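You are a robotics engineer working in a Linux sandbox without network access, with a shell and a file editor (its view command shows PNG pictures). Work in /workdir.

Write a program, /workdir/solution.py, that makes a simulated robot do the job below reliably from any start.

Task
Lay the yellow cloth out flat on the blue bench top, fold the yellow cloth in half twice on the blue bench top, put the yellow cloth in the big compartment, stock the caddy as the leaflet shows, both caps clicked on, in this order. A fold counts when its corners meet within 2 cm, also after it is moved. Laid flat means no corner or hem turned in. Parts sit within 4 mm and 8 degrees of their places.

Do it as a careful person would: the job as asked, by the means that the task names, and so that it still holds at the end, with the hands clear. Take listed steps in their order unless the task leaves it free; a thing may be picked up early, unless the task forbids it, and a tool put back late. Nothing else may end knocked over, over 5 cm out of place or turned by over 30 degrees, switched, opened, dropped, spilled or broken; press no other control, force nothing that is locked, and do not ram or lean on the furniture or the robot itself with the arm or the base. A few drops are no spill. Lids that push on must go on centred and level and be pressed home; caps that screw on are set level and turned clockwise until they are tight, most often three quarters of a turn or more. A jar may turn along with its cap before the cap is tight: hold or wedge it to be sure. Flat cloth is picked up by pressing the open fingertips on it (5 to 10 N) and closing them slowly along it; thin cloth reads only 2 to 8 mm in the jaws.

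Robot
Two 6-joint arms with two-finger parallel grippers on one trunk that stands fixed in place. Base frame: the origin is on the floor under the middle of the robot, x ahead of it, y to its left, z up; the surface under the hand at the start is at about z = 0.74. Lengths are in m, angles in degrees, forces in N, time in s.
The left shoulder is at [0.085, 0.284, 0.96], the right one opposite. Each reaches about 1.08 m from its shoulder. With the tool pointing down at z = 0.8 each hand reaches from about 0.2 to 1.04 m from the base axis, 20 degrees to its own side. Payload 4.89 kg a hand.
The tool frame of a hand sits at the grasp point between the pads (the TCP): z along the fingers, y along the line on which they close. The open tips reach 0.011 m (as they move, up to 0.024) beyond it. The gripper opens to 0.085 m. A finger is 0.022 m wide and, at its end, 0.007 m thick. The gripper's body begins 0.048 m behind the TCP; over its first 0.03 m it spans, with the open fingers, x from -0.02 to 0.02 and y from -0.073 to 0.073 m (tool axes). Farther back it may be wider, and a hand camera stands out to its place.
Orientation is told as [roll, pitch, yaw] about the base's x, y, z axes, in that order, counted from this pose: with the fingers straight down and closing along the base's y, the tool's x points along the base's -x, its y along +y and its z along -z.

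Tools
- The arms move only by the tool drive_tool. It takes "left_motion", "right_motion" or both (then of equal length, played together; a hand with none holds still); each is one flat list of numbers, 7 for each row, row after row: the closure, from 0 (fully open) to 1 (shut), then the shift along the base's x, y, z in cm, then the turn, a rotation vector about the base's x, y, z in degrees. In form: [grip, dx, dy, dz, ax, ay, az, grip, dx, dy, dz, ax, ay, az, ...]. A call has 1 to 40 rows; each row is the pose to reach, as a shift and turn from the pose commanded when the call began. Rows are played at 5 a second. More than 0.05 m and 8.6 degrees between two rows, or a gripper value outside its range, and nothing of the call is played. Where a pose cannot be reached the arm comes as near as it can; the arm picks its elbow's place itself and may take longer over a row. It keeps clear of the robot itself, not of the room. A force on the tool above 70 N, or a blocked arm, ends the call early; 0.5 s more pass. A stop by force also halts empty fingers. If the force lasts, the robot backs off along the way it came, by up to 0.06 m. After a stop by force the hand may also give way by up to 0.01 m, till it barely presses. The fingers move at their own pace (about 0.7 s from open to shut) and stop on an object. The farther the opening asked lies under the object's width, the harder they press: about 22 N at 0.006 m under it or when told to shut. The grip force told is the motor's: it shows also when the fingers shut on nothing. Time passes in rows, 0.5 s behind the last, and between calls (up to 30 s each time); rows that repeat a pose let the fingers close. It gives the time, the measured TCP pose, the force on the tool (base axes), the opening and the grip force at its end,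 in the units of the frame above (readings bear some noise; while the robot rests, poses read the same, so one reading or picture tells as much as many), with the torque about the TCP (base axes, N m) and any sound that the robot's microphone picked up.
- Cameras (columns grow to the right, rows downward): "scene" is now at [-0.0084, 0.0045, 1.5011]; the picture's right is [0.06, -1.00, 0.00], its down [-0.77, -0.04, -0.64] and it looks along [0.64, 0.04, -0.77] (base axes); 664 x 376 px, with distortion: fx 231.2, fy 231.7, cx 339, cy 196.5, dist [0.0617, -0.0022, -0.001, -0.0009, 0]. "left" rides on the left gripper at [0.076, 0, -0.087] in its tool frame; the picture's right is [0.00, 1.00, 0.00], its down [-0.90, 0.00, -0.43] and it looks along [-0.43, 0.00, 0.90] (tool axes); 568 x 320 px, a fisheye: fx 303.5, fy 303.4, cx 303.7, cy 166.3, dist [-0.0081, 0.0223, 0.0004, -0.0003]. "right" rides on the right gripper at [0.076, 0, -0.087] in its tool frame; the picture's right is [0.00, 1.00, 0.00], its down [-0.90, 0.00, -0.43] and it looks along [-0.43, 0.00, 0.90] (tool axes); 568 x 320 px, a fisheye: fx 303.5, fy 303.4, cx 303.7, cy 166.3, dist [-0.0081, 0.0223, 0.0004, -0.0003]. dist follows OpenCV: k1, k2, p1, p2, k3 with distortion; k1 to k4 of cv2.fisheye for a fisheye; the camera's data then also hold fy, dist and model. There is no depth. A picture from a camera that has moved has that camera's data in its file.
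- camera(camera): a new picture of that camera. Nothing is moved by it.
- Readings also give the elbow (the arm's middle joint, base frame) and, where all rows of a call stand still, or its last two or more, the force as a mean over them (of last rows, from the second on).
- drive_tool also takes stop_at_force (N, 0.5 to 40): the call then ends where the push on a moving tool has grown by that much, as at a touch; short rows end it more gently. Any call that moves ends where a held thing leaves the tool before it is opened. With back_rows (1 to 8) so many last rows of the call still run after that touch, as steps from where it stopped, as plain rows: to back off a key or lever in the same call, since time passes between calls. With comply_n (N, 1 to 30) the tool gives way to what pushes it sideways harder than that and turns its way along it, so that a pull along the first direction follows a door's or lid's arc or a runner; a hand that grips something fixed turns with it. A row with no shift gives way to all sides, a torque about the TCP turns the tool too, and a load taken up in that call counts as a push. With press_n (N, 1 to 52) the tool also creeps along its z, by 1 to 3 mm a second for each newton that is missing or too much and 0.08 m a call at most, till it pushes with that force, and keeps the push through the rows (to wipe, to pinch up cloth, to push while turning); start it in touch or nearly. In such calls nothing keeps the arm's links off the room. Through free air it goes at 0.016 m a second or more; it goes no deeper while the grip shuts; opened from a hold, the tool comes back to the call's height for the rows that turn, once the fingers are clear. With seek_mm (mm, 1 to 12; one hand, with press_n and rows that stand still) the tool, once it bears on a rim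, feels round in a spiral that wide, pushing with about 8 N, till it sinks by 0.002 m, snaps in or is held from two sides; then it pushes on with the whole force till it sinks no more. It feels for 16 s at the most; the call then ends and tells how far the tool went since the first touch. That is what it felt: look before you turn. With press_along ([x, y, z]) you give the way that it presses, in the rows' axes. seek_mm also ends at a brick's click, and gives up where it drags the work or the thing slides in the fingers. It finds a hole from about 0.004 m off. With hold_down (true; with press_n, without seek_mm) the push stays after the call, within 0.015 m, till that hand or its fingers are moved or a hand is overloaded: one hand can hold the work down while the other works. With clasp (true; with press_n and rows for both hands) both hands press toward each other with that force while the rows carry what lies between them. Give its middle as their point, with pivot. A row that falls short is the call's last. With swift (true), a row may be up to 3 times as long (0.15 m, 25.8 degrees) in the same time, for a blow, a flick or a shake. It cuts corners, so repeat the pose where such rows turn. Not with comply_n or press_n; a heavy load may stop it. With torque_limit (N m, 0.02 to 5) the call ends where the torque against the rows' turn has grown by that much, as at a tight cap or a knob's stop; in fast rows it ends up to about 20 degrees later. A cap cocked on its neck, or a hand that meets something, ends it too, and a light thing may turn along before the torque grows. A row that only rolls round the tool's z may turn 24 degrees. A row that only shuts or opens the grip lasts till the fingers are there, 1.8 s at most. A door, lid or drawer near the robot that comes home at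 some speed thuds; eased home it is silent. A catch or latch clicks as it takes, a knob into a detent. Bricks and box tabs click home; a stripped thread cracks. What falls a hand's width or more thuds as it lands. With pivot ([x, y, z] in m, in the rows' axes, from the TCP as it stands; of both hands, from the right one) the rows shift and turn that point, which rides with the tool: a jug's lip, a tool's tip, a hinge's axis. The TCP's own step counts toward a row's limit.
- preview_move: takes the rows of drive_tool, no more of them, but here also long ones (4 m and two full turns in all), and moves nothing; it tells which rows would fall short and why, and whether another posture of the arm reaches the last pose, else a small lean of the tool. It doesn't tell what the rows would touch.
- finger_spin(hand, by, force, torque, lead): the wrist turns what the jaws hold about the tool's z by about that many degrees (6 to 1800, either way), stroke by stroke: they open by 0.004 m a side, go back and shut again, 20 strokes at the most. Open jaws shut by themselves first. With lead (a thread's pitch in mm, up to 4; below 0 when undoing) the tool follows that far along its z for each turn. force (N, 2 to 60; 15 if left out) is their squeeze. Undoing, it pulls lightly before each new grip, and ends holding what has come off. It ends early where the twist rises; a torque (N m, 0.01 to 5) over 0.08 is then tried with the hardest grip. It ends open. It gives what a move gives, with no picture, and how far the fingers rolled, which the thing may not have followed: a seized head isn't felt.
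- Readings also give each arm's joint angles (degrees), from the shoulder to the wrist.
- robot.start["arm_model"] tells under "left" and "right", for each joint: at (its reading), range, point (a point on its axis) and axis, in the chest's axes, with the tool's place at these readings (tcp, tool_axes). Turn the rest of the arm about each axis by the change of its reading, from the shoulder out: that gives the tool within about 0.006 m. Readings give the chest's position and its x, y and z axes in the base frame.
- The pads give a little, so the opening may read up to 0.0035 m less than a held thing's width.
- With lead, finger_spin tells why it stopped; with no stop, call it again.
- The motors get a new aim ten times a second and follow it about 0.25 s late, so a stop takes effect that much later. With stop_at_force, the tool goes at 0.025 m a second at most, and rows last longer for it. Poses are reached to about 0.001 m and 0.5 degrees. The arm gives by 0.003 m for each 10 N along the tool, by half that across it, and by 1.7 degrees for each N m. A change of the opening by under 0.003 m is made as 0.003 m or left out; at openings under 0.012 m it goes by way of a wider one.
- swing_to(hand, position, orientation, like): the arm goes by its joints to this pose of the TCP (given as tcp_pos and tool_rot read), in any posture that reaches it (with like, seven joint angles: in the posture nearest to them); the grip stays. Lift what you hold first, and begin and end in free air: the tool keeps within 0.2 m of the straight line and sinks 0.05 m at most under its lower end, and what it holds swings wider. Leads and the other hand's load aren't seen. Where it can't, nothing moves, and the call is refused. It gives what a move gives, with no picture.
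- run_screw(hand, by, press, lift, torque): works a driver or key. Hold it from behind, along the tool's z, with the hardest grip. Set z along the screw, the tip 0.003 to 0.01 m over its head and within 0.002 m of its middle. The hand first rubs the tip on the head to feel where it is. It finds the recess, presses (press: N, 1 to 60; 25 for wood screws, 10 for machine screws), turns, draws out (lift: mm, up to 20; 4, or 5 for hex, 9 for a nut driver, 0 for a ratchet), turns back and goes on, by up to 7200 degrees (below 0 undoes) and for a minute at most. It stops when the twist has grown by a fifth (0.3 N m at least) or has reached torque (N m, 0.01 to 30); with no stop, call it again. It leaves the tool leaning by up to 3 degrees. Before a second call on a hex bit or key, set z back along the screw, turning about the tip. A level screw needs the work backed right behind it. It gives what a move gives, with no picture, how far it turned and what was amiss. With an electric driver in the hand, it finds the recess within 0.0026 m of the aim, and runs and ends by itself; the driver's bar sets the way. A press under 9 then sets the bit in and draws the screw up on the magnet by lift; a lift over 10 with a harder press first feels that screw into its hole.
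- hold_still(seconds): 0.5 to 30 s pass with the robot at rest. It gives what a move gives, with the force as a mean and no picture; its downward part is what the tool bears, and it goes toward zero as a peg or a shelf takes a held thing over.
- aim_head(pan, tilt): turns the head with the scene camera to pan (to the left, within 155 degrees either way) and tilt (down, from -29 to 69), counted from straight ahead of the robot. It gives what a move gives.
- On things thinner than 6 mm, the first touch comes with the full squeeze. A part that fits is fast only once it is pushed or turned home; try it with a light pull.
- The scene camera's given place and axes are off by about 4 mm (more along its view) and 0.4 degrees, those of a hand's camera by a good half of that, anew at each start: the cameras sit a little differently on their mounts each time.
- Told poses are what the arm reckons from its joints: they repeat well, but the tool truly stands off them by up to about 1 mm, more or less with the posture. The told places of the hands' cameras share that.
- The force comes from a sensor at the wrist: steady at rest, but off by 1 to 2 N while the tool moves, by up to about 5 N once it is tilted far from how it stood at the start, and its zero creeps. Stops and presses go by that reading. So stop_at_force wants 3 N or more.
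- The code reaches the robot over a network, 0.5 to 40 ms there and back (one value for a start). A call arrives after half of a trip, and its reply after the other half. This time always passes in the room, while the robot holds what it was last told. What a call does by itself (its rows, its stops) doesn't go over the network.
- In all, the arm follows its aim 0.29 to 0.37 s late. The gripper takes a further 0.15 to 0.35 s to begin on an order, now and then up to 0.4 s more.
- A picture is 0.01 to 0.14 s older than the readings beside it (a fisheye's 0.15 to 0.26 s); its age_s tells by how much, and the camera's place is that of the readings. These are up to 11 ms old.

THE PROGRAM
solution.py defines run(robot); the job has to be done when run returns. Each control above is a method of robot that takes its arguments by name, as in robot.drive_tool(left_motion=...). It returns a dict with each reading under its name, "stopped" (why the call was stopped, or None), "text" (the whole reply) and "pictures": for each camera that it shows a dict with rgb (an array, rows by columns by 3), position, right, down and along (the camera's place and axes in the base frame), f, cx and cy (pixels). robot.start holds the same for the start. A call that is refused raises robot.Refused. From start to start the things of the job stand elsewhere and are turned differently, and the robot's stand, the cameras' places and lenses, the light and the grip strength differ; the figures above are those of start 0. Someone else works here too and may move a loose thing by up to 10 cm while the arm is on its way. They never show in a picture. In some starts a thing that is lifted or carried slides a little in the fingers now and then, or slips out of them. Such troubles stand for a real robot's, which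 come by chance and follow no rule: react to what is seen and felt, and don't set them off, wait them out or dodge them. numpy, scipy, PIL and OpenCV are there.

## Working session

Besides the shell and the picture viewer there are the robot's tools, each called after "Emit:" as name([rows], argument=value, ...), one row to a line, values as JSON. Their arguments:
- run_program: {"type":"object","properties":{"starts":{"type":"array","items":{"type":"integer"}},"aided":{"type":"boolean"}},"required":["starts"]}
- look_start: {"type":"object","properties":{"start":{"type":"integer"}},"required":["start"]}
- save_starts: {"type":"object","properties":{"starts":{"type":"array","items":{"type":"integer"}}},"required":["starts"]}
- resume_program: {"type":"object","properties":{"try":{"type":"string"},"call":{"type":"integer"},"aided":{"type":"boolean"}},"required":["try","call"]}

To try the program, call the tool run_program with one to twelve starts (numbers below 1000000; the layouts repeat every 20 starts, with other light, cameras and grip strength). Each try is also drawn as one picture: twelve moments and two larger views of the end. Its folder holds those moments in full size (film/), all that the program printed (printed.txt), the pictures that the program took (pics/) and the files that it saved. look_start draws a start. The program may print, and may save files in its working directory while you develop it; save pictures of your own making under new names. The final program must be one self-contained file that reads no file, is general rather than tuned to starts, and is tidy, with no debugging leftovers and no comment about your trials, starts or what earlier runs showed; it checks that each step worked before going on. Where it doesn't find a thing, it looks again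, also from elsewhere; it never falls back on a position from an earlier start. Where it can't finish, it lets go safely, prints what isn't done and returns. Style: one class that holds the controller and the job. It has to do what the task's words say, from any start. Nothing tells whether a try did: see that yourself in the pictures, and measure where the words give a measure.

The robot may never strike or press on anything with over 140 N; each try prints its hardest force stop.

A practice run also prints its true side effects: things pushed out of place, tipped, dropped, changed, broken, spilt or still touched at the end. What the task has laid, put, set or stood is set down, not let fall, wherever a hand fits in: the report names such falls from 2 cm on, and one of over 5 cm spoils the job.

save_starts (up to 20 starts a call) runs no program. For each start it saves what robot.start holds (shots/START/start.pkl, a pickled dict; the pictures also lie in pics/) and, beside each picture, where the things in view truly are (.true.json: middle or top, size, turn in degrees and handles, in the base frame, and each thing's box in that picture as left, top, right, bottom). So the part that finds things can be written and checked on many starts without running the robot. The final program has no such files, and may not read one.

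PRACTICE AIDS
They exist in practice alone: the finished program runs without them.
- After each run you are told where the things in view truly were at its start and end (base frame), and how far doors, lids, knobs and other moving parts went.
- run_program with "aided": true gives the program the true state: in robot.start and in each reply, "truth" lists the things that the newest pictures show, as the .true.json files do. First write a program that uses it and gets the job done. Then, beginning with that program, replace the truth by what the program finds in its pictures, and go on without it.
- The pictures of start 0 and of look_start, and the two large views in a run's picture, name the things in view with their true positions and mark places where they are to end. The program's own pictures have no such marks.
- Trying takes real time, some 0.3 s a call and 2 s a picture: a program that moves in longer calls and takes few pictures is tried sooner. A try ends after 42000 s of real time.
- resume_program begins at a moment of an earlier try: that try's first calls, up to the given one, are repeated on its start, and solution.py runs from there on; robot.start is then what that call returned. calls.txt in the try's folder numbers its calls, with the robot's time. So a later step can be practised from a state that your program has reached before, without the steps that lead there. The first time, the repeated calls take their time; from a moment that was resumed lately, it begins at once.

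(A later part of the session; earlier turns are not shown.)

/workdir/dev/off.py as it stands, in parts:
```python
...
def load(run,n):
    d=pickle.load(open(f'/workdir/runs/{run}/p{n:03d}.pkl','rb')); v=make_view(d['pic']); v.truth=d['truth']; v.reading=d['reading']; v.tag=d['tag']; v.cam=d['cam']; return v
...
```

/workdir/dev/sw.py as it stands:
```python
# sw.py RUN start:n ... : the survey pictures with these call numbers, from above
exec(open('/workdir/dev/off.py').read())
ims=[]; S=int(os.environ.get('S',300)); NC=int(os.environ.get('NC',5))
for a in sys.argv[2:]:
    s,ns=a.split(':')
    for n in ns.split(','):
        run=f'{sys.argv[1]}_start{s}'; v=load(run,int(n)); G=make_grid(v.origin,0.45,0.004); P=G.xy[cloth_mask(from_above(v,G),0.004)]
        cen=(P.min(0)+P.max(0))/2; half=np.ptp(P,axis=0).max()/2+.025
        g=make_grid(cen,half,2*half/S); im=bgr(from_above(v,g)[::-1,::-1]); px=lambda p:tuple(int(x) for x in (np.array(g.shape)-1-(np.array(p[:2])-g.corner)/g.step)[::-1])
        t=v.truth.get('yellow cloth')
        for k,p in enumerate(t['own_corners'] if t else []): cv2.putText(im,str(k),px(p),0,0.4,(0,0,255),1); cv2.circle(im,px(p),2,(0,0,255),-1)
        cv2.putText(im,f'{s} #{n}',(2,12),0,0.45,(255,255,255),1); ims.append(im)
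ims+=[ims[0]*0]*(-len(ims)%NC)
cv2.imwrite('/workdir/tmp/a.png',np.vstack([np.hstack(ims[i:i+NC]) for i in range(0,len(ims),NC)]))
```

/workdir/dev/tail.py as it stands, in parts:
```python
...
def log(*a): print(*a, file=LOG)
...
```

```bash
cd /workdir; sed -n '/^#108 /,/^#128 /p' runs/064_start161/log.txt | cut -c1-290 | head -30; grep -c . runs/064_start161/log.txt; grep -E "choose_hold|> pinch" runs/064_start161/log.txt | head -24
```

```text
#108 camera right view_cloth<survey_cloth
  > survey_cloth -> 0.94 [275 285 282 297] wavy 8.4 blunt 3.4 | [292 407 286 282 400 281] z[4 1 1 1] open 0.93
  > can_follow -> True
  > choose_hold -> c3+33(-93) c0+33(87) whole far
#110 t248.6 pinch<lay_flat L[0.6321 -0.2217 0.8129][4 16 -92] F[0.9 -0.6 1.1] T[0.02 0.14 0.03] g39.9/0 R[0.6247 -0.4410 0.8140][-0 -0 87] F[-0.3 0.0 0.2] T[-0.04 -0.04 0.03] g39.9/0 
#111 t249.7 pinch<lay_flat L[0.6317 -0.2218 0.7775][4 16 -92] F[0.8 -0.1 0.7] T[-0.02 0.11 0.03] g39.9/0 R[0.6250 -0.4410 0.7791][-0 -0 87] F[0.0 0.3 0.3] T[-0.03 0.00 0.00] g39.9/0 
#112 t250.9 pinch<lay_flat L[0.6318 -0.2214 0.7669][4 16 -92] F[0.6 0.3 0.4] T[-0.07 0.10 0.01] g39.9/0 R[0.6249 -0.4411 0.7680][-0 -0 87] F[0.2 0.0 0.6] T[-0.02 0.02 0.02] g39.9/0 
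#113 t253.0 pinch<lay_flat L[0.6319 -0.2221 0.7664][4 16 -92] F[-0.8 -0.6 6.5] T[-0.11 0.08 -0.01] g0.0/25 R[0.6248 -0.4411 0.7655][-0 0 87] F[-2.2 1.1 10.4] T[-0.09 0.17 -0.01] g2.3/33 
#114 t254.3 pinch<lay_flat L[0.6319 -0.2217 0.7887][4 16 -92] F[0.6 0.1 0.0] T[-0.03 0.10 -0.01] g0.0/25 R[0.6244 -0.4408 0.7875][0 -0 87] F[-0.3 0.3 -0.2] T[-0.05 -0.06 -0.02] g2.3/33 
#115 t255.9 pinch<lay_flat L[0.6319 -0.2218 0.7878][4 16 -91] F[0.3 0.0 0.5] T[-0.02 0.07 -0.03] g39.9/0 
#116 t256.8 pinch<lay_flat L[0.6321 -0.2218 0.7776][4 16 -91] F[1.1 -0.2 0.7] T[-0.01 0.18 0.04] g39.9/0 
#117 t258.1 pinch<lay_flat L[0.6319 -0.2220 0.7671][4 16 -91] F[-0.1 0.3 3.0] T[-0.03 0.08 -0.04] g39.9/0 
#118 t260.1 pinch<lay_flat L[0.6312 -0.2226 0.7671][5 16 -91] F[-0.9 1.1 8.8] T[0.05 0.11 -0.01] g0.0/26 
#119 t261.4 pinch<lay_flat L[0.6320 -0.2224 0.7877][4 16 -92] F[0.4 0.4 0.6] T[-0.11 0.07 -0.04] g0.0/26 
#120 t263.0 pinch<lay_flat L[0.6320 -0.2224 0.7878][4 16 -92] F[0.4 0.4 0.3] T[-0.10 0.07 -0.03] g39.9/0 
#121 t264.1 pinch<lay_flat L[0.6320 -0.2217 0.7732][4 16 -92] F[0.4 0.1 0.8] T[-0.05 0.07 0.01] g39.9/0 R[0.6246 -0.4410 0.7739][0 -0 87] F[-0.2 -0.2 0.1] T[0.01 -0.04 0.03] g2.3/33 
#122 t265.4 open_and_leave<leave L[0.6319 -0.2220 0.7734][4 16 -92] F[0.3 0.3 0.9] T[-0.09 0.06 0.00] g39.9/0 R[0.6246 -0.4410 0.7739][0 -0 87] F[-0.3 0.0 0.2] T[-0.01 -0.04 0.04] g40.3/0 
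#123 t267.1 open_and_leave<leave L[0.6322 -0.2222 0.8334][4 16 -92] F[0.3 0.1 0.9] T[-0.06 0.07 -0.02] g39.9/0 R[0.6242 -0.4407 0.8333][0 -0 87] F[0.1 0.0 -0.5] T[-0.03 0.02 -0.03] g40.3/0 
  > pinch -> False 39.9 40.3
#124 t273.4 view_cloth<survey_cloth L[0.4498 0.1304 1.0504][-0 0 0] F[0.1 -0.4 -0.1] T[0.05 0.00 -0.02] g85.1/0 R[0.4189 -0.4545 1.1214][0 26 -90] F[-0.5 -0.6 -1.7] T[0.11 -0.11 -0.04] g84.8/0 
#125 camera right view_cloth<survey_cloth
#126 t275.9 view_cloth<survey_cloth R[0.6078 -0.4521 1.1284][0 25 -90] F[-1.2 -0.8 -1.8] T[0.14 -0.19 -0.08] g84.8/0 
#127 camera right view_cloth<survey_cloth
  > survey_cloth -> 0.97 [281 287 296 299] wavy 4.6 blunt 7.8 | [283 404 282 292 408 291] z[4 1 1 1] open 0.96
  > can_follow -> True
  > choose_hold -> c3+31(80) c0+36(80) whole far
#129 t282.6 pinch<lay_flat L[0.6701 -0.2293 0.8128][-10 -13 83] F[-0.5 -0.8 0.8] T[0.05 -0.03 0.02] g40.3/0 R[0.6360 -0.4422 0.8137][0 0 80] F[-0.4 0.1 0.5] T[-0.03 -0.05 0.00] g39.9/0 
#130 t283.7 pinch<lay_flat L[0.6702 -0.2291 0.7778][-10 -13 83] F[-0.1 -0.6 0.7] T[0.05 0.04 0.03] g40.3/0 R[0.6365 -0.4424 0.7787][0 0 80] F[-0.2 0.0 0.2] T[-0.01 -0.03 0.02] g39.9/0 
#131 t285.0 pinch<lay_flat L[0.6702 -0.2293 0.7683][-10 -13 83] F[-0.2 -0.8 2.4] T[0.09 0.01 0.05] g40.3/0 R[0.6362 -0.4424 0.7682][0 0 80] F[0.1 -0.2 0.1] T[0.02 0.02 0.02] g39.9/0 
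#132 t287.7 pinch<lay_flat L[0.6701 -0.2297 0.7660][-10 -12 83] F[-1.5 1.0 8.6] T[0.05 -0.04 0.01] g0.0/23 R[0.6364 -0.4422 0.7652][-0 0 80] F[-2.1 0.7 9.7] T[-0.06 0.13 0.01] g2.3/33 
497
  > choose_hold -> None
  > pinch -> True 85.1 2.6
  > choose_hold -> c0+28(-127) c2+19(61) near
  > pinch -> True 3.6 2.6
  > choose_hold -> c0+27(-54) c1+29(-15) far
  > pinch -> True 4.3 2.3
  > choose_hold -> c2+33(-2) c1+34(-2) whole near
  > pinch -> True 2.0 2.3
  > choose_hold -> c3+33(-93) c0+33(87) whole far
  > pinch -> False 39.9 40.3
  > choose_hold -> c3+31(80) c0+36(80) whole far
  > pinch -> False 39.9 40.3
  > choose_hold -> c2+31(-103) c1+31(-103) whole near
  > pinch -> True 2.3 2.3
  > choose_hold -> c2+32(-89) c1+43(-89) whole near
  > pinch -> True 2.3 2.3
  > choose_hold -> c3+32(-95) c0+32(85) whole far
  > pinch -> False 39.9 40.3
  > choose_hold -> c3+30(79) c0+45(79) whole far
  > pinch -> False 39.9 40.3
  > choose_hold -> c2+30(-102) c1+32(-102) whole near
  > pinch -> True 2.3 2.3
  > choose_hold -> c2+30(-83) c1+28(-83) whole near
  > pinch -> True 2.3 9.9
```

```bash
cd /workdir; cat > dev/e23.py <<'E'
import re,glob,sys,numpy as np
from scipy.spatial.transform import Rotation as R
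rows=[]
for d in sorted(sum([glob.glob(f'/workdir/runs/{a}*') for a in sys.argv[1:]],[])):
    prev={}; kind='?'
    for l in open(d+'/log.txt'):
        if '> choose_hold' in l: kind='hem' if 'whole' in l else 'pt'
        if not l.startswith('#'): continue
        tag=l.split()[2] if len(l.split())>2 else ''
        for h,pos,rot,F,g in re.findall(r'([LR])\[([^\]]*)\]\[([^\]]*)\] F\[([^\]]*)\] T\[[^\]]*\] g([\d.]+)/',l):
            g=float(g); F=np.array(F.split(),float); rot=np.array(rot.split(),float)
            if tag.startswith('pinch<') and prev.get(h,0)>25 and g<14 and F[2]>3:
                r=R.from_euler('xyz',rot,degrees=True); k=kind if 'lay_flat' in tag else tag[6:]
                rows.append((k,abs(np.degrees(np.arcsin(r.apply([0,1,0])[2]))),abs(np.degrees(np.arcsin(r.apply([1,0,0])[2]))),g,d[-12:],l.split()[0],h))
            prev[h]=g
for k in sorted({r[0] for r in rows}):
    print(k)
    for lo,hi in ((0,1.5),(1.5,3),(3,5),(5,8),(8,30)):
        s=[r for r in rows if r[0]==k and lo<=r[1]<hi]
        if s: print('  roll',lo,hi,'n',len(s),'empty',sum(r[3]<.7 for r in s),'gap pct',np.percentile([r[3] for r in s],[5,25,50,75,95]).round(1))
    for lo,hi in ((0,9),(9,16),(16,23),(23,40)):
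        s=[r for r in rows if r[0]==k and lo<=r[2]<hi and r[1]<3]
        if s: print('  pitch',lo,hi,'n',len(s),'empty',sum(r[3]<.7 for r in s),'gap pct',np.percentile([r[3] for r in s],[5,25,50,75,95]).round(1))
print([(r[4][-3:],round(r[1]),round(r[2]),r[3]) for r in rows if r[0]=='fold_again'])
E
python3 dev/e23.py 051 062 064 | fold -w 250
```

```text
fold_again
  roll 3 5 n 13 empty 0 gap pct [2.4 2.8 3.6 5.6 6.7]
  roll 5 8 n 26 empty 0 gap pct [2.1 2.3 3.  6.3 6.8]
fold_once
  roll 0 1.5 n 66 empty 2 gap pct [2.3 2.4 2.4 2.9 3.9]
  pitch 0 9 n 66 empty 2 gap pct [2.3 2.4 2.4 2.9 3.9]
hem
  roll 0 1.5 n 260 empty 0 gap pct [2.  2.3 2.4 2.4 3.3]
  roll 1.5 3 n 3 empty 0 gap pct [2.3 2.4 2.6 2.7 2.7]
  roll 3 5 n 5 empty 4 gap pct [0. 0. 0. 0. 2.]
  roll 5 8 n 3 empty 3 gap pct [0. 0. 0. 0. 0.]
  roll 8 30 n 12 empty 11 gap pct [0.  0.  0.  0.  0.9]
  pitch 0 9 n 254 empty 0 gap pct [2.  2.3 2.4 2.4 3.5]
  pitch 9 16 n 5 empty 0 gap pct [2.1 2.3 2.3 2.4 2.4]
  pitch 16 23 n 4 empty 0 gap pct [2.3 2.4 2.6 2.6 2.7]
pt
  roll 0 1.5 n 287 empty 1 gap pct [2.  2.7 3.3 4.4 8.4]
  roll 1.5 3 n 4 empty 0 gap pct [2.8 3.1 3.2 3.6 4.6]
  roll 3 5 n 1 empty 0 gap pct [2.8 2.8 2.8 2.8 2.8]
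  roll 5 8 n 2 empty 1 gap pct [0.2 0.9 1.8 2.7 3.4]
  pitch 0 9 n 173 empty 0 gap pct [2.3 2.7 3.3 4.3 7.8]
  pitch 9 16 n 56 empty 0 gap pct [2.2 2.8 3.6 4.6 9.4]
  pitch 16 23 n 43 empty 1 gap pct [1.9 2.8 3.2 4.  8.3]
  pitch 23 40 n 19 empty 0 gap pct [2.  3.2 4.4 6.8 8.1]
shake_out
  roll 0 1.5 n 22 empty 4 gap pct [0.  2.4 2.8 4.1 6.5]
  pitch 0 9 n 20 empty 4 gap pct [0.  2.3 2.8 4.5 6.5]
  pitch 9 16 n 2 empty 0 gap pct [2.6 2.6 2.7 2.8 2.8]
stow
  roll 8 30 n 51 empty 24 gap pct [0.  0.  0.8 4.4 6.2]
[('104', 5, 0, 2.5), ('105', 4, 0, 2.7), ('105', 5, 0, 2.4), ('106', 5, 0, 2.1), ('106', 4, 0, 2.4), ('107', 5, 0, 2.9), ('107', 5, 0, 6.4), ('108', 4, 0, 2.3), ('108', 5, 0, 6.0), ('109', 5, 0, 6.8), ('110', 5, 0, 6.8), ('110', 5, 0, 6.8), ('111', 5
, 0, 4.3), ('112', 4, 0, 6.8), ('118', 5, 0, 1.4), ('121', 5, 0, 3.5), ('121', 5, 0, 2.3), ('122', 4, 0, 5.1), ('123', 4, 0, 3.6), ('124', 5, 0, 6.0), ('132', 4, 0, 6.4), ('133', 5, 0, 2.4), ('134', 5, 0, 2.8), ('135', 5, 0, 7.6), ('136', 5, 0, 2.2),
 ('137', 4, 0, 5.6), ('139', 5, 0, 2.3), ('141', 4, 0, 2.8), ('160', 5, 0, 2.7), ('161', 5, 0, 2.3), ('165', 4, 0, 4.4), ('166', 4, 0, 2.9), ('167', 5, 0, 6.8), ('168', 4, 0, 6.7), ('169', 5, 0, 4.6), ('170', 5, 0, 2.2), ('171', 5, 0, 6.4), ('178', 5
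, 0, 3.2), ('179', 4, 0, 3.3)]
```

```bash
cd /workdir; cat dev/e22.py | cut -c1-260; grep "survey_cloth ->" runs/064_start163/log.txt runs/064_start171/log.txt | cut -d: -f2 | cut -c20-140
```

```text
exec(open('/workdir/dev/off.py').read())
import re
run='062_start120'; L=open(f'/workdir/runs/{run}/log.txt').read().split('\n')
fits=[[np.array(x.split(),float) for x in re.findall(r'\[([^\]]*)\]',l)] for l in L if '.. fit_caddy' in l]; trim={'left':fits[1][1]/1000,'right':fits[2][1]/1000}
def V(n):
    v=load(run,n); v=trimmed(v,trim[v.cam]); r=v.reading; h=v.cam
    v.valid=np.float32(~finger_shadow(v,np.array(r[h+'_tcp_pos']),Rotation.from_euler('xyz',r[h+'_tool_rot'],degrees=True),r[h+'_finger_gap'])); return v
sv=[int(l.split()[0][1:]) for l in L if 'camera right view_cloth' in l]; sv=[n for n in sv if n<110][-2:]
vs=[V(n) for n in sv]; C0=np.array(vs[1].truth['yellow cloth']['own_corners']); cloth=see_cloth(vs,C0[:,:2].mean(0))
v=V(110); spot=np.array(v.reading['left_tcp_pos'])[:2]
grid=make_grid(spot,0.08,0.002); top,was=from_above(v,grid,BENCH_Z+.003),read_map(cloth.grid,cloth.mask,grid.xy)>.5
d=np.where(was,is_bench(top,.03),yellowness(top)>.17)
big=lambda a:cv2.resize(a,(320,320),interpolation=cv2.INTER_NEAREST)
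g=lambda m:big(np.dstack([np.uint8(m)*255]*3))
cv2.imwrite('tmp/a.png',np.hstack([bgr(v.rgb),big(bgr(top)),g(was),g(d)]))
print(top[d&was].mean(0) if (d&was).any() else None, top[d&~was].mean(0) if (d&~was).any() else None, top[~was&~d].mean(0))
 0.18 [109 165 68 260] wavy 25.8 blunt 17.4 | [100 216 117 123 69 170] z[1 1 1 24] open 0.20
 0.25 | [119 250 205 227 107 166] z[2 4 13 6] open 0.26
 0.46 | [179 345 234 286 129 157] z[1 9 4 8] open 0.47
 0.92 [295 291 267 274] wavy 4.4 blunt 8.0 | [285 410 295 277 393 279] z[4 8 17 1] open 0.91
 0.96 [297 285 277 296] wavy 3.0 blunt 5.6 | [292 421 287 291 398 288] z[1 9 3 1] open 0.96
 0.99 [292 293 293 292] wavy 6.3 blunt 11.3 | [281 418 294 288 397 291] z[1 8 3 3] open 0.98
 0.99 [294 292 289 296] wavy 7.9 blunt 9.5 | [286 416 282 287 394 292] z[1 18 3 1] open 0.97
 1.00 [292 290 296 298] wavy 6.6 blunt 8.7 | [293 418 290 283 402 294] z[1 9 3 5] open 1.00
 0.99 [294 294 290 295] wavy 7.4 blunt 9.7 | [287 416 281 289 398 293] z[1 14 3 1] open 0.99
 0.99 [293 287 296 300] wavy 6.9 blunt 7.7 | [274 414 289 276 386 294] z[1 9 3 3] open 0.99
 0.99 [296 294 295 290] wavy 7.3 blunt 12.5 | [275 414 280 278 380 292] z[1 9 4 1] open 1.00
 0.99 [296 296 294 289] wavy 2.9 blunt 15.3 | [272 416 294 279 388 293] z[2 9 5 1] open 1.00
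 0.98 [294 295 292 289] wavy 9.9 blunt 15.1 | [274 409 269 279 379 293] z[2 9 5 1] open 0.97
 0.97 [289 290 293 291] wavy 7.0 blunt 20.5 | [274 415 274 281 346 251] z[5 10 4 1] open 0.97
 0.28 [172 127 130 292] wavy 25.8 blunt 22.9 | [106 247 116 158 66 213] z[1 1 1 1] open 0.28
 0.30 | [61 226 182 192 128 238] z[1 3 1 4] open 0.31
 0.77 [258 243 277 253] wavy 6.8 blunt 11.6 | [220 351 255 275 371 276] z[2 1 21 6] open 0.76
 0.99 [291 298 294 292] wavy 4.9 blunt 16.4 | [272 414 294 268 380 292] z[1 1 4 4] open 0.98
 0.96 [290 295 295 274] wavy 6.4 blunt 8.9 | [287 399 293 265 402 288] z[1 1 1 15] open 0.95
 1.00 [297 297 296 287] wavy 4.7 blunt 12.4 | [282 417 292 268 383 290] z[6 1 6 15] open 0.98
 0.98 [295 299 298 276] wavy 5.1 blunt 9.2 | [289 399 293 264 405 292] z[6 1 1 11] open 0.98
 1.01 [297 295 294 298] wavy 2.9 blunt 15.7 | [281 411 286 268 387 294] z[13 1 7 9] open 1.00
 1.00 [293 295 294 294] wavy 3.0 blunt 9.9 | [287 411 289 289 403 286] z[11 1 9 12] open 0.99
 0.51 [298 149 297 149] wavy 7.4 blunt 17.7 | [283 297 10 20 277 290] z[10 -9 -22 4] open 0.51
 0.26 [152 148 151 150] wavy 1.9 blunt 4.9 | [26 11 10 23 29 20] z[11 11 21 4] open 0.26
 0.27 [154 153 151 160] wavy 2.6 blunt 10.0 | [24 13 12 25 23 18] z[19 17 30 12] open 0.25
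 0.27 [155 152 151 160] wavy 2.4 blunt 9.8 | [24 13 12 25 23 18] z[19 17 30 12] open 0.25
 0.27 [154 153 151 160] wavy 2.8 blunt 9.7 | [24 13 12 25 23 18] z[19 17 30 12] open 0.25
 0.27 [154 153 151 160] wavy 2.6 blunt 9.9 | [24 13 12 25 23 18] z[19 17 30 12] open 0.25
 0.27 [155 153 151 160] wavy 3.0 blunt 9.9 | [24 13 12 25 23 18] z[19 17 30 12] open 0.25
```

```bash
cd /workdir; python3 dev/e19.py 051 062 064 | cut -c1-200; for s in 167 161 160; do grep -E "survey_cloth ->|RES (held|True|False)" runs/064_start$s/log.txt | tail -12 | grep -v -E "puffer|bottle|cap|tube|brush|pot" | tail -4 | cut -c1-200; done
```

```text
104 115 B (  0,  0, 4) (  2,  2, 4) (  8,  3, 4) (  9,  6, 5) ( 12, 13, 4) T (293, -0,-20) (291,  8,22) (259,  6,34) ( 12, -3,34) (  3,  5,14) tipR ( 28,-10,16) 21
105 161 B (  0,  0,11) (  2,  1,11) (  7, -4,12) (  6, -1, 9) (  5,  1, 4) T (294, -0,-12) (290,  1,20) (264,  0,30) ( 18,  4,30) ( 10,  9, 8) tipR ( 30, -6,16) 15
105 440 B (  0,  0, 5) (  3,  2, 4) (  6, -3, 4) (  5, -2, 5) (  4, -2, 3) T (295, -0,-8) (292,  0,19) (265, -1,30) ( 18, -3,31) (  8, -1,11) tipR ( 30,-10,16) 14
106 222 B (  0,  0, 6) (  2,  1, 6) (  9, -3, 6) (  1, -3, 4) (  2, -3, 4) T (292, -0,-4) (290,  0,18) (262, -1,31) ( 13, -2,32) (  6,  3,13) tipR ( 27, -4,16) 15
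106 532 B (  0,  0,14) (  2,  0,13) (  6, -3,13) (  2, -1,12) (  1,  1,10) T (292, -0, 2) (286,  1,17) (259, -0,29) ( 17,  7,30) ( 11, 12,14) tipR ( 29,  1,16) 20
107 189 B (  0,  0, 2) (  2,  1, 2) (  5, -3, 2) (  2, -2, 2) (  0, -1, 2) T (294,  0,-11) (291,  1,22) (261,  0,34) ( 12, -5,35) ( -2, -2,10) tipR ( 27,-10,16) 11
107 463 B (  0,  0, 6) (  2,  1, 6) (  5,  1, 6) (  6,  6, 8) (  7, 10, 3) T (293,  0,-15) (290,  3,24) (256,  1,40) (  8, -5,38) ( -3,  4,16) tipR ( 26,-11,16) 21
108 213 B (  0,  0, 3) (  8,  5, 3) ( 11,  2, 3) (  9,  3, 2) (  8,  4, 2) T (292, -0,-14) (293, -1,20) (262, -2,36) ( 16,  1,36) ( -0,  9, 8) tipR ( 30,  3,16) 17
108 491 B (  0,  0,10) (  3,  2,10) (  6, -1,10) (  1, -0, 6) (  1,  2, 2) T (286, -0,-14) (288,  1,16) (261, -0,29) ( 17, -3,30) (  4,  2,12) tipR ( 28, -4,16) 23
109 213 B (  0,  0, 3) (  0, -0, 3) (  5, -1, 4) (  3,  0, 3) (  2,  2, 2) T (292, -0,-14) (289,  3,20) (262,  2,30) ( 16,  0,32) (  7,  5,12) tipR ( 28,-11,16) 16
110 194 B (  0,  0, 8) (  1,  0,10) (  8,  5,10) (  8,  6,10) (  6,  7, 4) T (292, -0,-12) (287,  2,20) (259,  1,32) ( 15,  1,32) (  4,  3,14) tipR ( 28,-10,16) 13
110 505 B (  0,  0, 2) (  2,  1, 2) (  2,  1, 2) ( -2, -2, 2) ( -3, -1, 2) T (294,  0,-13) (292,  2,22) (261,  0,34) ( 18,  2,34) (  3,  5,12) tipR ( 31, -5,16) 17
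111 207 B (  0,  0, 8) (  5,  3, 8) (  8,  5, 7) (  8,  6, 8) (  7,  6, 5) T (290, -0,-2) (288, -1,20) (259, -2,33) ( 16, -2,32) (  6,  5,14) tipR ( 29, -7,16) 18
112 144 B (  0,  0, 7) (  2,  2, 7) (  8,  3, 8) (  8,  8, 8) (  7, 11, 4) T (294, -0,-16) (290,  6,22) (260,  4,34) ( 12, -2,34) ( -1, -0,12) tipR ( 27,-10,16) 25
118 154 B (  0,  0, 2) (  4,  2, 2) (  6,  3, 2) (  6,  4, 2) (  6,  4, 2) T (296, -0,-20) (291,  8,22) (258,  6,36) ( 11, -4,36) ( -0, -4,10) tipR ( 27,-10,16) 16
121 188 B (  0,  0, 4) (  3,  1, 4) (  8, -0, 4) (  6,  1, 3) (  6,  1, 1) T (293,  0, 5) (291, -1,16) (264, -6,29) ( 19, -6,29) ( 10, -0, 7) tipR ( 31, -8,16) 13
121 415 B (  0,  0, 6) (  2,  2, 6) (  3,  1, 6) ( -2,  7, 6) ( -2,  8, 4) T (293, -0,-12) (291,  3,18) (264, -1,32) ( 19, 12,32) ( 10, 19,12) tipR ( 31,  5,16) 28
122 172 B (  0,  0, 5) (  0,  0, 5) (  2, -2, 5) (  0, -1, 4) (  0, -1, 2) T (294, -0,-10) (286,  1,22) (252, -0,35) ( 16,-11,35) (  3, -5, 9) tipR ( 32,-18,16) 13
123 170 B (  0,  0,11) (  5,  3,11) (  6, -1,11) (  1, -1,10) (-26,  3, 6) T (291, -0,-4) (288, -1,24) (249, -2,42) ( 10, -6,40) (-28, -3,11) tipR ( 27,-11,16) 11
124 114 B (  0,  0, 2) (  4,  2, 2) (  5, -1, 2) (  5,  0, 2) (  5, -1, 1) T (297,  0,-10) (291,  2,22) (254, -2,39) ( 18, -8,37) (  6, -3,10) tipR ( 35, -7,16) 14
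132 115 B (  0,  0, 5) (  3,  2, 4) (  5,  0, 5) (  4,  2, 6) (  4,  4, 3) T (294, -0,-13) (289,  2,21) (255, -1,36) ( 22, -7,34) ( 12,  3,12) tipR ( 37,-12,16) 14
133 265 B (  0,  0, 8) (  5,  3, 7) (  5,  1, 8) (  3,  2, 4) (  2,  1, 4) T (292, -0,-16) (289,  5,23) (252,  4,39) ( 17, -5,38) (  6, -0,15) tipR ( 33, -9,16) 15
134 229 B (  0,  0, 2) (  0,  0, 2) (  1, -4, 2) ( -1, -4, 2) ( -1, -3, 2) T (293,  0,-5) (285,  0,22) (249, -1,37) ( 13, -9,36) (  1, -1, 8) tipR ( 29,-16,16) 13
135 151 B (  0,  0, 2) (  4,  2, 2) (  4,  2, 2) (  2,  4, 2) (  1,  4, 2) T (293, -0,-11) (290, -1,22) (251, -2,40) ( 16, -9,39) (  2,  0, 8) tipR ( 33, -8,16) 14
136 243 B (  0,  0,12) (  0,  0,12) (  1, -2,12) ( -2, -1, 9) (-21, -6,10) T (292, -0,-4) (284,  0,22) (250, -0,35) ( 13, -5,34) (-15, -6,16) tipR ( 28,-14,16) 18
137 115 B (  0,  0, 2) (  3,  2, 2) (  4,  1, 2) (  1, -1, 2) (  1, -0, 2) T (297,  0,-14) (291,  2,24) (253,  1,40) ( 15, -5,38) (  1,  3, 8) tipR ( 33,-10,16) 12
139 135 B (  0,  0, 2) (  2,  2, 2) (  4, -1, 2) (  3, -1, 2) (  3, -1, 2) T (295, -0,-6) (289, -1,26) (247, -2,44) ( 14, -7,42) ( -0, -0,10) tipR ( 34,-11,16) 9
141 190 B (  0,  0, 4) (  3,  2, 4) (  3,  1, 4) ( -1, -1, 2) (-37, -5, 2) T (292, -0,-1) (287,  0,22) (249, -5,39) ( 13, -9,38) (-35, -7,10) tipR ( 29,-13,16) 14
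160 193 B (  0,  0, 3) (  2,  1, 3) (  8, -3, 2) (  3, -4, 2) (  2, -3, 2) T (295, -0,-3) (288, -2,24) (249, -3,41) ( 11,-12,40) ( -3, -9,10) tipR ( 29,-17,16) 14
161 342 B (  0,  0,10) (  3,  2,10) (  2,  1, 9) (  1,  0,10) (  0,  1, 4) T (291,  0,-18) (287,  4,23) (249, -3,41) ( 13, -6,38) (  2,  2,10) tipR ( 29,-10,16) 10
165 245 B (  0,  0, 7) (  1, -0, 7) (  3, -1, 6) ( -4, -2, 2) ( -4, -2, 2) T (290,  0,-8) (287,  1,22) (254, -1,34) ( 16, -6,34) (  3, -3,12) tipR ( 29,-12,16) 18
166 173 B (  0,  0, 2) (  0,  0, 2) (  2, -2, 2) ( -5, -3, 2) ( -5, -3, 2) T (294, -0,-6) (288, -0,22) (253, -1,36) ( 12, -8,36) ( -1, -5,11) tipR ( 28,-13,16) 12
167 172 B (  0,  0, 4) (  4,  2, 4) (  5,  2, 4) ( -2, -1, 2) ( -2, -1, 2) T (296, -0, 3) (293, -7,26) (251, -7,44) ( 12, -9,42) ( -2, -1, 9) tipR ( 32, -7,16) 11
168 151 B (  0,  0, 8) (  5,  3, 8) (  5,  3, 8) (  4,  3, 5) (  5,  9, 2) T (295,  0,-6) (290, -4,26) (249, -4,46) (  8, -2,42) ( -7, 13, 8) tipR ( 29, -4,16) 17
169 168 B (  0,  0, 6) (  2,  1, 6) (  2, -2, 6) (  2, -0, 5) (  2,  6, 2) T (292, -0,-13) (289, -1,24) (249, -3,43) (  9, -8,41) (-13, 14,10) tipR ( 29,-11,16) 21
170 155 B (  0,  0, 6) (  2,  1, 6) (  2,  0, 6) (  1,  0, 6) (  1,  1, 2) T (293,  0,-12) (290,  0,23) (252, -1,40) ( 14, -5,38) (  4,  1,16) tipR ( 30,-11,16) 16
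171 233 B (  0,  0, 7) (  0,  0, 7) (  1, -1, 7) (  1, -0, 8) (  0,  0, 8) T (286, -0,-16) (282,  0,16) (249, -3,32) ( 14,-18,32) (  5,-16,16) tipR ( 26,-13,16) 29
178 135 B (  0,  0, 4) (  0,  0, 4) (  1, -2, 4) (-10, -5, 3) (-10, -5, 3) T (293,  0,-6) (290, -2,20) (253, -2,38) ( 13,  9,38) (  1, 14, 4) tipR ( 29, 10,16) 31
179 119 B (  0,  0, 4) (  2,  2, 4) (  3, -1, 4) (  1, -1, 4) (  2, -1, 4) T (293,  0,-16) (290,  2,24) (250,  1,42) ( 13, -7,41) ( -1, -2,12) tipR ( 31, -9,16) 13
  > survey_cloth -> 0.28 [158 160 149 161] wavy 2.2 blunt 5.6 | [8 6 3 6 9 6] z[15 9 10 14] open 0.26
RES held 44.9 85.2  [571 113 15][575 117 9][573 111 10][570 111 14]  max 9  tips [712 210 26][420 -600 286]
  > survey_cloth -> 0.28 [158 159 149 162] wavy 2.2 blunt 5.3 | [8 6 2 6 9 5] z[15 9 10 14] open 0.26
  > survey_cloth -> 0.23 [133 147 139 150] wavy 23.5 blunt 22.7 | [70 112 52 124 35 137] z[26 1 1 1] open 0.24
RES held 3.6 85.1  [473 152 20][478 150 10][473 135 13][470 141 18]  max 18  tips [562 224 18][420 -600 286]
  > survey_cloth -> 0.28 [162 160 146 153] wavy 5.9 blunt 7.7 | [12 18 12 16 15 8] z[21 10 14 19] open 0.26
RES False [472 151 21][477 149 10][472 134 14][469 140 19]  max 18
  > survey_cloth -> 0.28 [163 161 147 154] wavy 6.5 blunt 8.1 | [12 18 12 16 15 8] z[21 10 14 19] open 0.26
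RES True [411 -344 10][410 -337 9][404 -337 1][405 -334 3]  max 14
RES held 4.0 85.3  [581 231 19][585 290 26][577 235 9][578 237 11]  max 60  tips [647 350 18][420 -600 286]
  > survey_cloth -> 0.28 [154 157 152 158] wavy 1.6 blunt 3.7 | [60 11 10 58 56 3] z[19 26 9 11] open 0.27
RES True [581 231 19][585 290 26][577 235 9][578 237 11]  max 60
```

```bash
cd /workdir; for s in 160 161 167 169 178; do echo -n "$s: "; grep -B1 "> survey_cloth" runs/064_start$s/log.txt | grep camera | awk '{printf "%s ", $1}'; echo; done
```

```text
160: #34 #55 #73 #93 #114 #136 #156 #173 #193 #213 
161: #34 #53 #70 #88 #108 #127 #146 #166 #186 #205 #224 #244 #264 #283 #303 #322 #342 #369 #373 
167: #34 #56 #74 #94 #115 #135 #152 #172 #192 #197 #201 #220 #239 #258 #283 
169: #34 #55 #73 #90 #110 #131 #148 #168 #172 #190 #207 #225 #240 
178: #34 #56 #73 #93 #115 #135 #155 
```

```bash
cd /workdir; S=300 NC=5 python3 dev/sw.py 064 160:193,213 161:342,369 167:192 169:148,168 178:115,135,155
```

```text
(no output)
```

View /workdir/tmp/a.png

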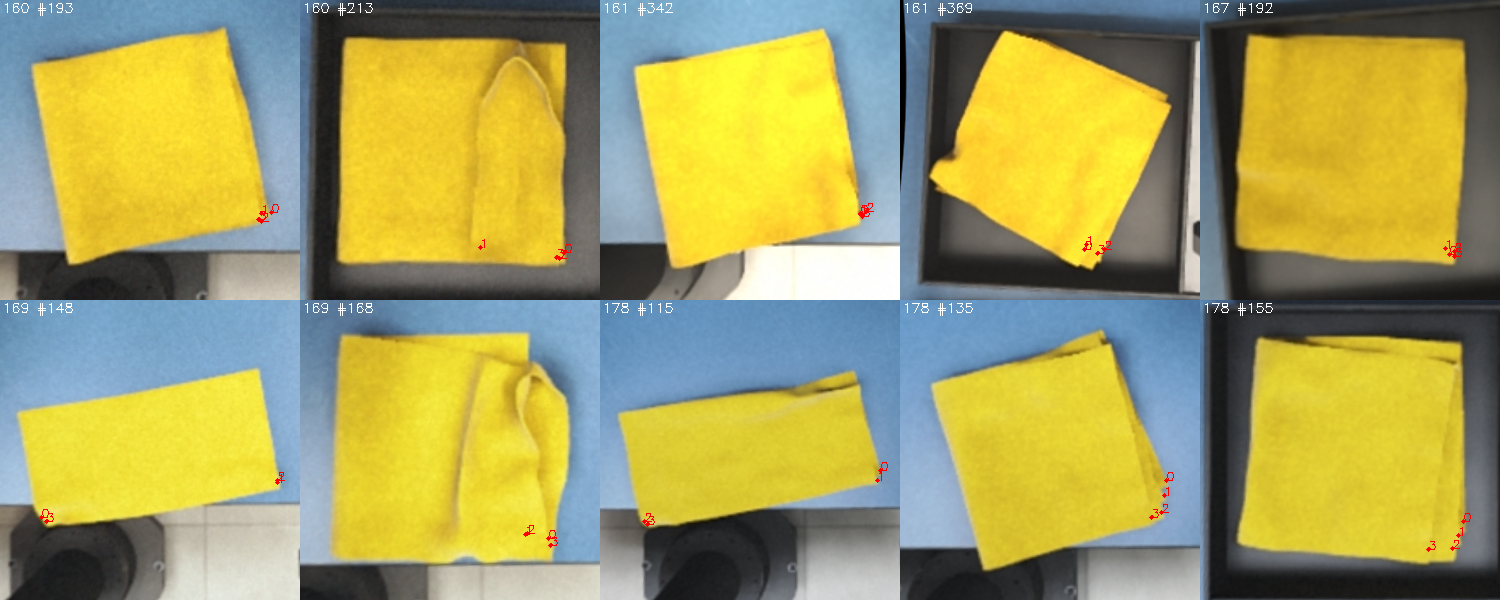

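```bash
cd /workdir; cat > dev/e24.py <<'E'
import re,glob,sys,numpy as np
from scipy.spatial.transform import Rotation as R
out=[]
for d in sorted(sum([glob.glob(f'/workdir/runs/{a}*') for a in sys.argv[1:]],[])):
    L=open(d+'/log.txt').read().split('\n'); zone=[l for l in L if 'choose_zone ->' in l][0].split('->')[1]
    for i,l in enumerate(L):
        if l.startswith('RES hem'): hem=l.split()[2:4]; lift=None
        if l.startswith('RES lift') and 'hem' in dir() and hem and lift is None: lift=l.split()[2]
        if l.startswith('RES held') and 'hem' in dir() and hem and lift:
            m=re.search(r'L\[([^\]]*)\]\[([^\]]*)\] F\[([^\]]*)\]',[x for x in L[i-3:i] if x.startswith('#')][-1]); r=R.from_euler('xyz',np.array(m[2].split(),float),degrees=True)
            res=[x for x in L[i:] if x.startswith(('RES True','RES False'))][0]
            out.append((int(d.split('start')[1])%20,d.split('start')[1],zone,' '.join(hem),'gap',lift,l.split()[2],'L',m[1],'lean %.0f'%np.degrees(np.arccos(r.apply([0,0,1])[2])),'F',m[3],'held',re.search(r'max (\d+)',l)[1],'end',res.split()[-1])); hem=None
for o in sorted(out): print(*o)
E
python3 dev/e24.py 051 062 064 | cut -c1-190
```

```text
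0 160  [0.576 -0.162] edge 0.380 [363 -45] gap 2.7 2.7 L 0.5304 -0.2843 0.7733 lean 1 F -0.3 0.1 1.6 held 42 end 14
1 121  [0.484 -0.310] edge 0.279 [262 -191] gap 2.0 2.0 L 0.4248 -0.4405 0.7733 lean 10 F -0.1 2.0 3.4 held 37 end 13
1 121  [0.484 -0.310] edge 0.279 [262 -198] gap 2.3 2.3 L 0.4213 -0.4436 0.7738 lean 10 F 0.4 0.8 1.2 held 42 end 28
1 141  [0.484 -0.310] edge 0.280 [263 -192] gap 2.8 2.8 L 0.4293 -0.4382 0.7726 lean 8 F 0.4 0.6 1.8 held 43 end 14
1 161  [0.532 -0.310] edge 0.280 [263 -195] gap 2.3 2.3 L 0.4268 -0.4395 0.7718 lean 8 F -1.1 -0.6 0.6 held 38 end 10
2 122  [0.628 -0.214] edge 0.430 [413 -98] gap 2.3 2.3 L 0.5810 -0.3455 0.7767 lean 6 F 0.7 0.5 6.1 held 38 end 13
3 123  [0.492 -0.214] edge 0.280 [263 -116] gap 3.2 3.6 L 0.4300 -0.3600 0.7742 lean 0 F -0.4 0.0 2.3 held 38 end 11
4 104  [0.536 -0.314] edge 0.330 [313 -197] gap 2.5 2.5 L 0.4724 -0.4437 0.7738 lean 16 F 0.9 1.1 2.7 held 35 end 21
4 124  [0.532 -0.314] edge 0.330 [313 -194] gap 2.0 2.0 L 0.4794 -0.4353 0.7720 lean 14 F 0.3 0.7 1.5 held 42 end 14
5 105  [0.628 -0.158] edge 0.430 [413 -39] gap 2.7 2.7 L 0.5733 -0.2927 0.7719 lean 0 F 0.4 0.3 0.6 held 29 end 15
5 105  [0.628 -0.158] edge 0.430 [413 -40] gap 2.4 2.4 L 0.5750 -0.2898 0.7728 lean 0 F 0.4 0.7 2.5 held 31 end 14
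5 165  [0.624 -0.158] edge 0.430 [413 -41] gap 2.4 2.4 L 0.5799 -0.2972 0.7745 lean 0 F 0.8 -1.3 4.0 held 40 end 18
6 106  [0.532 -0.214] edge 0.329 [312 -94] gap 2.1 2.1 L 0.4732 -0.3488 0.7730 lean 0 F 0.0 0.0 1.4 held 35 end 15
6 106  [0.532 -0.214] edge 0.329 [312 -99] gap 2.4 2.4 L 0.4751 -0.3506 0.7732 lean 0 F -0.4 0.4 2.8 held 31 end 20
6 166  [0.524 -0.210] edge 0.330 [313 -92] gap 2.4 2.9 L 0.4810 -0.3466 0.7727 lean 0 F 0.5 -0.3 1.2 held 40 end 12
7 107  [0.580 -0.314] edge 0.380 [363 -195] gap 2.9 2.9 L 0.5189 -0.4394 0.7712 lean 22 F -1.0 -0.8 1.0 held 36 end 11
7 107  [0.580 -0.314] edge 0.380 [363 -199] gap 2.6 2.6 L 0.5226 -0.4399 0.7729 lean 22 F -0.9 0.4 4.7 held 36 end 21
7 167  [0.576 -0.314] edge 0.381 [364 -197] gap 2.4 2.4 L 0.5233 -0.4370 0.7717 lean 20 F 0.2 1.1 1.7 held 45 end 11
8 108  [0.580 -0.314] edge 0.380 [363 -197] gap 2.3 2.3 L 0.5235 -0.4415 0.7742 lean 22 F -2.6 1.1 5.5 held 33 end 23
8 108  [0.580 -0.314] edge 0.380 [363 -206] gap 2.3 2.3 L 0.5308 -0.4415 0.7703 lean 24 F 0.1 -0.4 1.0 held 38 end 17
8 168  [0.580 -0.314] edge 0.380 [363 -200] gap 2.3 2.3 L 0.5241 -0.4391 0.7716 lean 20 F -0.4 0.3 1.8 held 43 end 17
9 109  [0.580 -0.318] edge 0.380 [363 -202] gap 2.4 2.4 L 0.5226 -0.4447 0.7720 lean 22 F -0.2 0.9 4.0 held 35 end 16
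9 169  [0.580 -0.318] edge 0.380 [363 -202] gap 1.9 1.9 L 0.5212 -0.4397 0.7739 lean 22 F 0.3 0.1 6.0 held 44 end 21
10 110  [0.516 -0.210] edge 0.280 [263 -93] gap 2.4 2.4 L 0.4256 -0.3438 0.7734 lean 0 F -0.6 -0.2 0.8 held 28 end 13
10 110  [0.516 -0.210] edge 0.280 [263 -94] gap 2.4 2.7 L 0.4268 -0.3443 0.7750 lean 0 F 0.2 -1.5 3.9 held 40 end 17
10 170  [0.488 -0.214] edge 0.280 [263 -99] gap 2.2 2.2 L 0.4324 -0.3500 0.7733 lean 0 F 0.2 -0.1 2.7 held 36 end 16
11 111  [0.548 -0.274] edge 0.330 [313 -158] gap 4.3 4.3 L 0.4754 -0.4074 0.7727 lean 6 F 0.1 0.1 2.2 held 35 end 18
11 171  [0.532 -0.274] edge 0.330 [313 -157] gap 2.3 2.8 L 0.4788 -0.4043 0.7755 lean 6 F -1.8 1.1 3.3 held 39 end 29
12 112  [0.516 -0.346] edge 0.330 [313 -229] gap 2.5 2.5 L 0.4713 -0.4708 0.7719 lean 24 F -1.1 0.5 3.8 held 35 end 25
12 132  [0.560 -0.354] edge 0.330 [313 -235] gap 2.4 2.4 L 0.4755 -0.4781 0.7745 lean 27 F -0.7 0.7 1.1 held 38 end 14
13 133  [0.584 -0.210] edge 0.380 [363 -94] gap 2.4 2.4 L 0.5303 -0.3412 0.7751 lean 0 F 1.2 -0.8 4.8 held 40 end 15
14 134  [0.576 -0.314] edge 0.380 [363 -196] gap 2.5 2.5 L 0.5273 -0.4416 0.7758 lean 22 F 0.5 0.3 6.1 held 39 end 13
15 135  [0.632 -0.262] edge 0.430 [413 -146] gap 2.4 2.4 L 0.5702 -0.3870 0.7750 lean 14 F -0.4 1.9 4.3 held 44 end 14
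16 136  [0.524 -0.142] edge 0.330 [313 -28] gap 2.2 2.2 L 0.4849 -0.2749 0.7728 lean 0 F 0.3 -0.7 2.1 held 35 end 18
17 137  [0.484 -0.214] edge 0.280 [263 -98] gap 2.0 2.0 L 0.4292 -0.3422 0.7729 lean 0 F 0.2 -0.5 1.2 held 42 end 12
18 118  [0.584 -0.214] edge 0.380 [363 -98] gap 1.4 1.4 L 0.5276 -0.3476 0.7729 lean 0 F -0.3 0.5 -0.5 held 38 end 16
18 178  [0.576 -0.214] edge 0.380 [363 -104] gap 2.9 2.9 L 0.5282 -0.3485 0.7724 lean 0 F -0.4 0.0 0.4 held 46 end 31
19 139  [0.528 -0.162] edge 0.330 [313 -48] gap 2.3 2.3 L 0.4788 -0.2879 0.7724 lean 0 F -0.3 0.2 0.1 held 43 end 9
19 179  [0.516 -0.162] edge 0.330 [313 -50] gap 2.2 2.2 L 0.4847 -0.2913 0.7727 lean 0 F -0.4 0.4 1.2 held 42 end 13
```

```bash
cd /workdir; grep -n -A16 "def obstacles" src/60_stock.py; grep -n -A8 "def far_side\|def floor_at" src/*.py | cut -c1-200; python3 - <<'E'
import pickle,glob,numpy as np
for s in (167,168,169,161,171,160,179,165):
    t=pickle.load(open(f'/workdir/runs/064_start{s}/p034.pkl','rb'))['truth']
    t0=pickle.load(open(f'/workdir/runs/064_start{s}/p002.pkl','rb'))['truth']
    print(s,[(k[:8],[round(x,2) for x in (v.get('centre') or v.get('top'))[:2]],round(v.get('turn',v.get('yaw',0)) or 0)) for k,v in t0.items() if k[:3] in('cad','cle','par','dus','gel','spr','tra','lea','key')])
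print(list(t0))
E
```

```text
102:    def obstacles(self, *ignored):
103-        """Points on the parts, the tray, the caddy and the leaflet that stands behind it."""
104-        points = [mantle(PARTS[name], pose, np.linspace(0, PARTS[name].height, 12), 16)[0].reshape(-1, 3)
105-                  for name, pose in self.parts.items() if name not in ignored]
106-        points += [at_height(placed(self.caddy, rectangle(CADDY_HALF)), z) for z in (CADDY_RIM, CADDY_RIM - 0.015)]
107-        points += [at_height(placed(self.caddy, make_grid(INSERT_AT, INSERT_HALF, 0.012).xy.reshape(-1, 2)), INSERT_TOP)]
108-        if self.tray is not None:
109-            points += [at_height(placed(self.tray, rectangle(np.subtract(TRAY_HALF, wall))), TRAY_RIM) for wall in (0, 0.003)]
110-        far = self.far_side()
111-        points += [[xyz(self.caddy[:2] + far * (0.12 + 0.37 * up) + across(far) * aside, BENCH_Z + up)
112-                    for up in np.arange(0.09, 0.28, 0.02) for aside in np.arange(-0.3, 0.31, 0.02)]]
113-        return np.vstack(points)
114-
115-    # ------------------------------------------------------------ stocking the caddy
116-
117-    def best_pose(self, choices, opening, floor, obstacles):
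118-        """Of (cost, positions, rotation) for the left hand, the one that has the most room for the least cost."""
src/60_stock.py:40:    def far_side(self):
src/60_stock.py-41-        """The direction across the caddy that leads away from the robot."""
src/60_stock.py-42-        side = way(self.caddy[2] + 90)
src/60_stock.py-43-        return side * np.sign(side @ self.caddy[:2])
src/60_stock.py-44-
src/60_stock.py:45:    def floor_at(self, spot):
src/60_stock.py-46-        """The height of what a part would stand on."""
src/60_stock.py-47-        for frame, middle, half, z in ((self.caddy, INSERT_AT, INSERT_HALF, INSERT_TOP),
src/60_stock.py-48-                                       (self.caddy, (0, 0), CADDY_HALF, CADDY_FLOOR + 0.008),
src/60_stock.py-49-                                       (self.tray, (0, 0), TRAY_HALF, TRAY_FLOOR)):
src/60_stock.py-50-            if frame is not None and (np.abs(seen_from(frame, spot) - middle) < half).all():
src/60_stock.py-51-                return z
src/60_stock.py-52-        return BENCH_Z
src/60_stock.py-53-
167 [('cleaning', [0.64, 0.1], -86), ('spray bo', [0.4, 0.12], -128), ('dust puf', [0.47, 0.14], -90), ('gel pot', [0.47, -0.05], -90), ('key brus', [0.47, 0.07], 29), ('spray ca', [0.42, 0.29], 72), ('caddy le', [0.91, 0.08], -85)]
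168 [('cleaning', [0.66, 0.12], -92), ('spray bo', [0.41, 0.23], -16), ('dust puf', [0.47, 0.14], -90), ('gel pot', [0.47, -0.05], -90), ('key brus', [0.47, 0.09], -90), ('spray ca', [0.47, 0.29], 72), ('caddy le', [0.94, 0.14], -94)]
169 [('cleaning', [0.66, 0.11], -86), ('spray bo', [0.47, 0.2], -90), ('dust puf', [0.47, 0.14], -90), ('gel pot', [0.48, 0.01], 110), ('key brus', [0.48, -0.05], -100), ('spray ca', [0.47, 0.25], -90)]
161 [('cleaning', [0.56, 0.11], -93), ('spray bo', [0.38, 0.21], -90), ('dust puf', [0.38, 0.15], -90), ('gel pot', [0.38, -0.04], -90), ('key brus', [0.4, 0.3], -106), ('spray ca', [0.31, 0.22], -40), ('caddy le', [0.84, 0.2], -73)]
171 [('cleaning', [0.6, 0.15], -94), ('spray bo', [0.4, 0.27], -80), ('dust puf', [0.42, 0.19], -90), ('gel pot', [0.42, 0.02], -169), ('key brus', [0.41, 0.13], -49), ('spray ca', [0.36, 0.2], 162), ('caddy le', [0.85, 0.16], -84)]
160 [('cleaning', [0.65, 0.23], -91), ('spray bo', [0.47, 0.35], -90), ('dust puf', [0.47, 0.29], -90), ('gel pot', [0.47, 0.1], -90), ('key brus', [0.41, 0.15], -115), ('spray ca', [0.45, 0.41], -69), ('caddy le', [0.9, 0.33], -95)]
179 [('cleaning', [0.61, 0.24], -93), ('spray bo', [0.41, 0.39], -44), ('dust puf', [0.42, 0.29], -90), ('gel pot', [0.42, 0.1], -90), ('key brus', [0.36, 0.34], 54), ('spray ca', [0.36, 0.44], 104), ('caddy le', [0.89, 0.26], -80)]
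165 [('cleaning', [0.71, 0.25], -94), ('spray bo', [0.53, 0.36], -90), ('dust puf', [0.53, 0.3], -90), ('gel pot', [0.53, 0.11], -90), ('key brus', [0.5, 0.45], -171), ('spray ca', [0.53, 0.41], -90), ('caddy le', [0.97, 0.33], -90)]
['yellow cloth', 'blue bench top', 'big compartment', 'cleaning caddy', 'spray bottle', 'dust puffer', 'gel pot', 'key brush', 'swab tube', 'spray cap', 'swab tube cap', 'stock tray', 'caddy leaflet']
```

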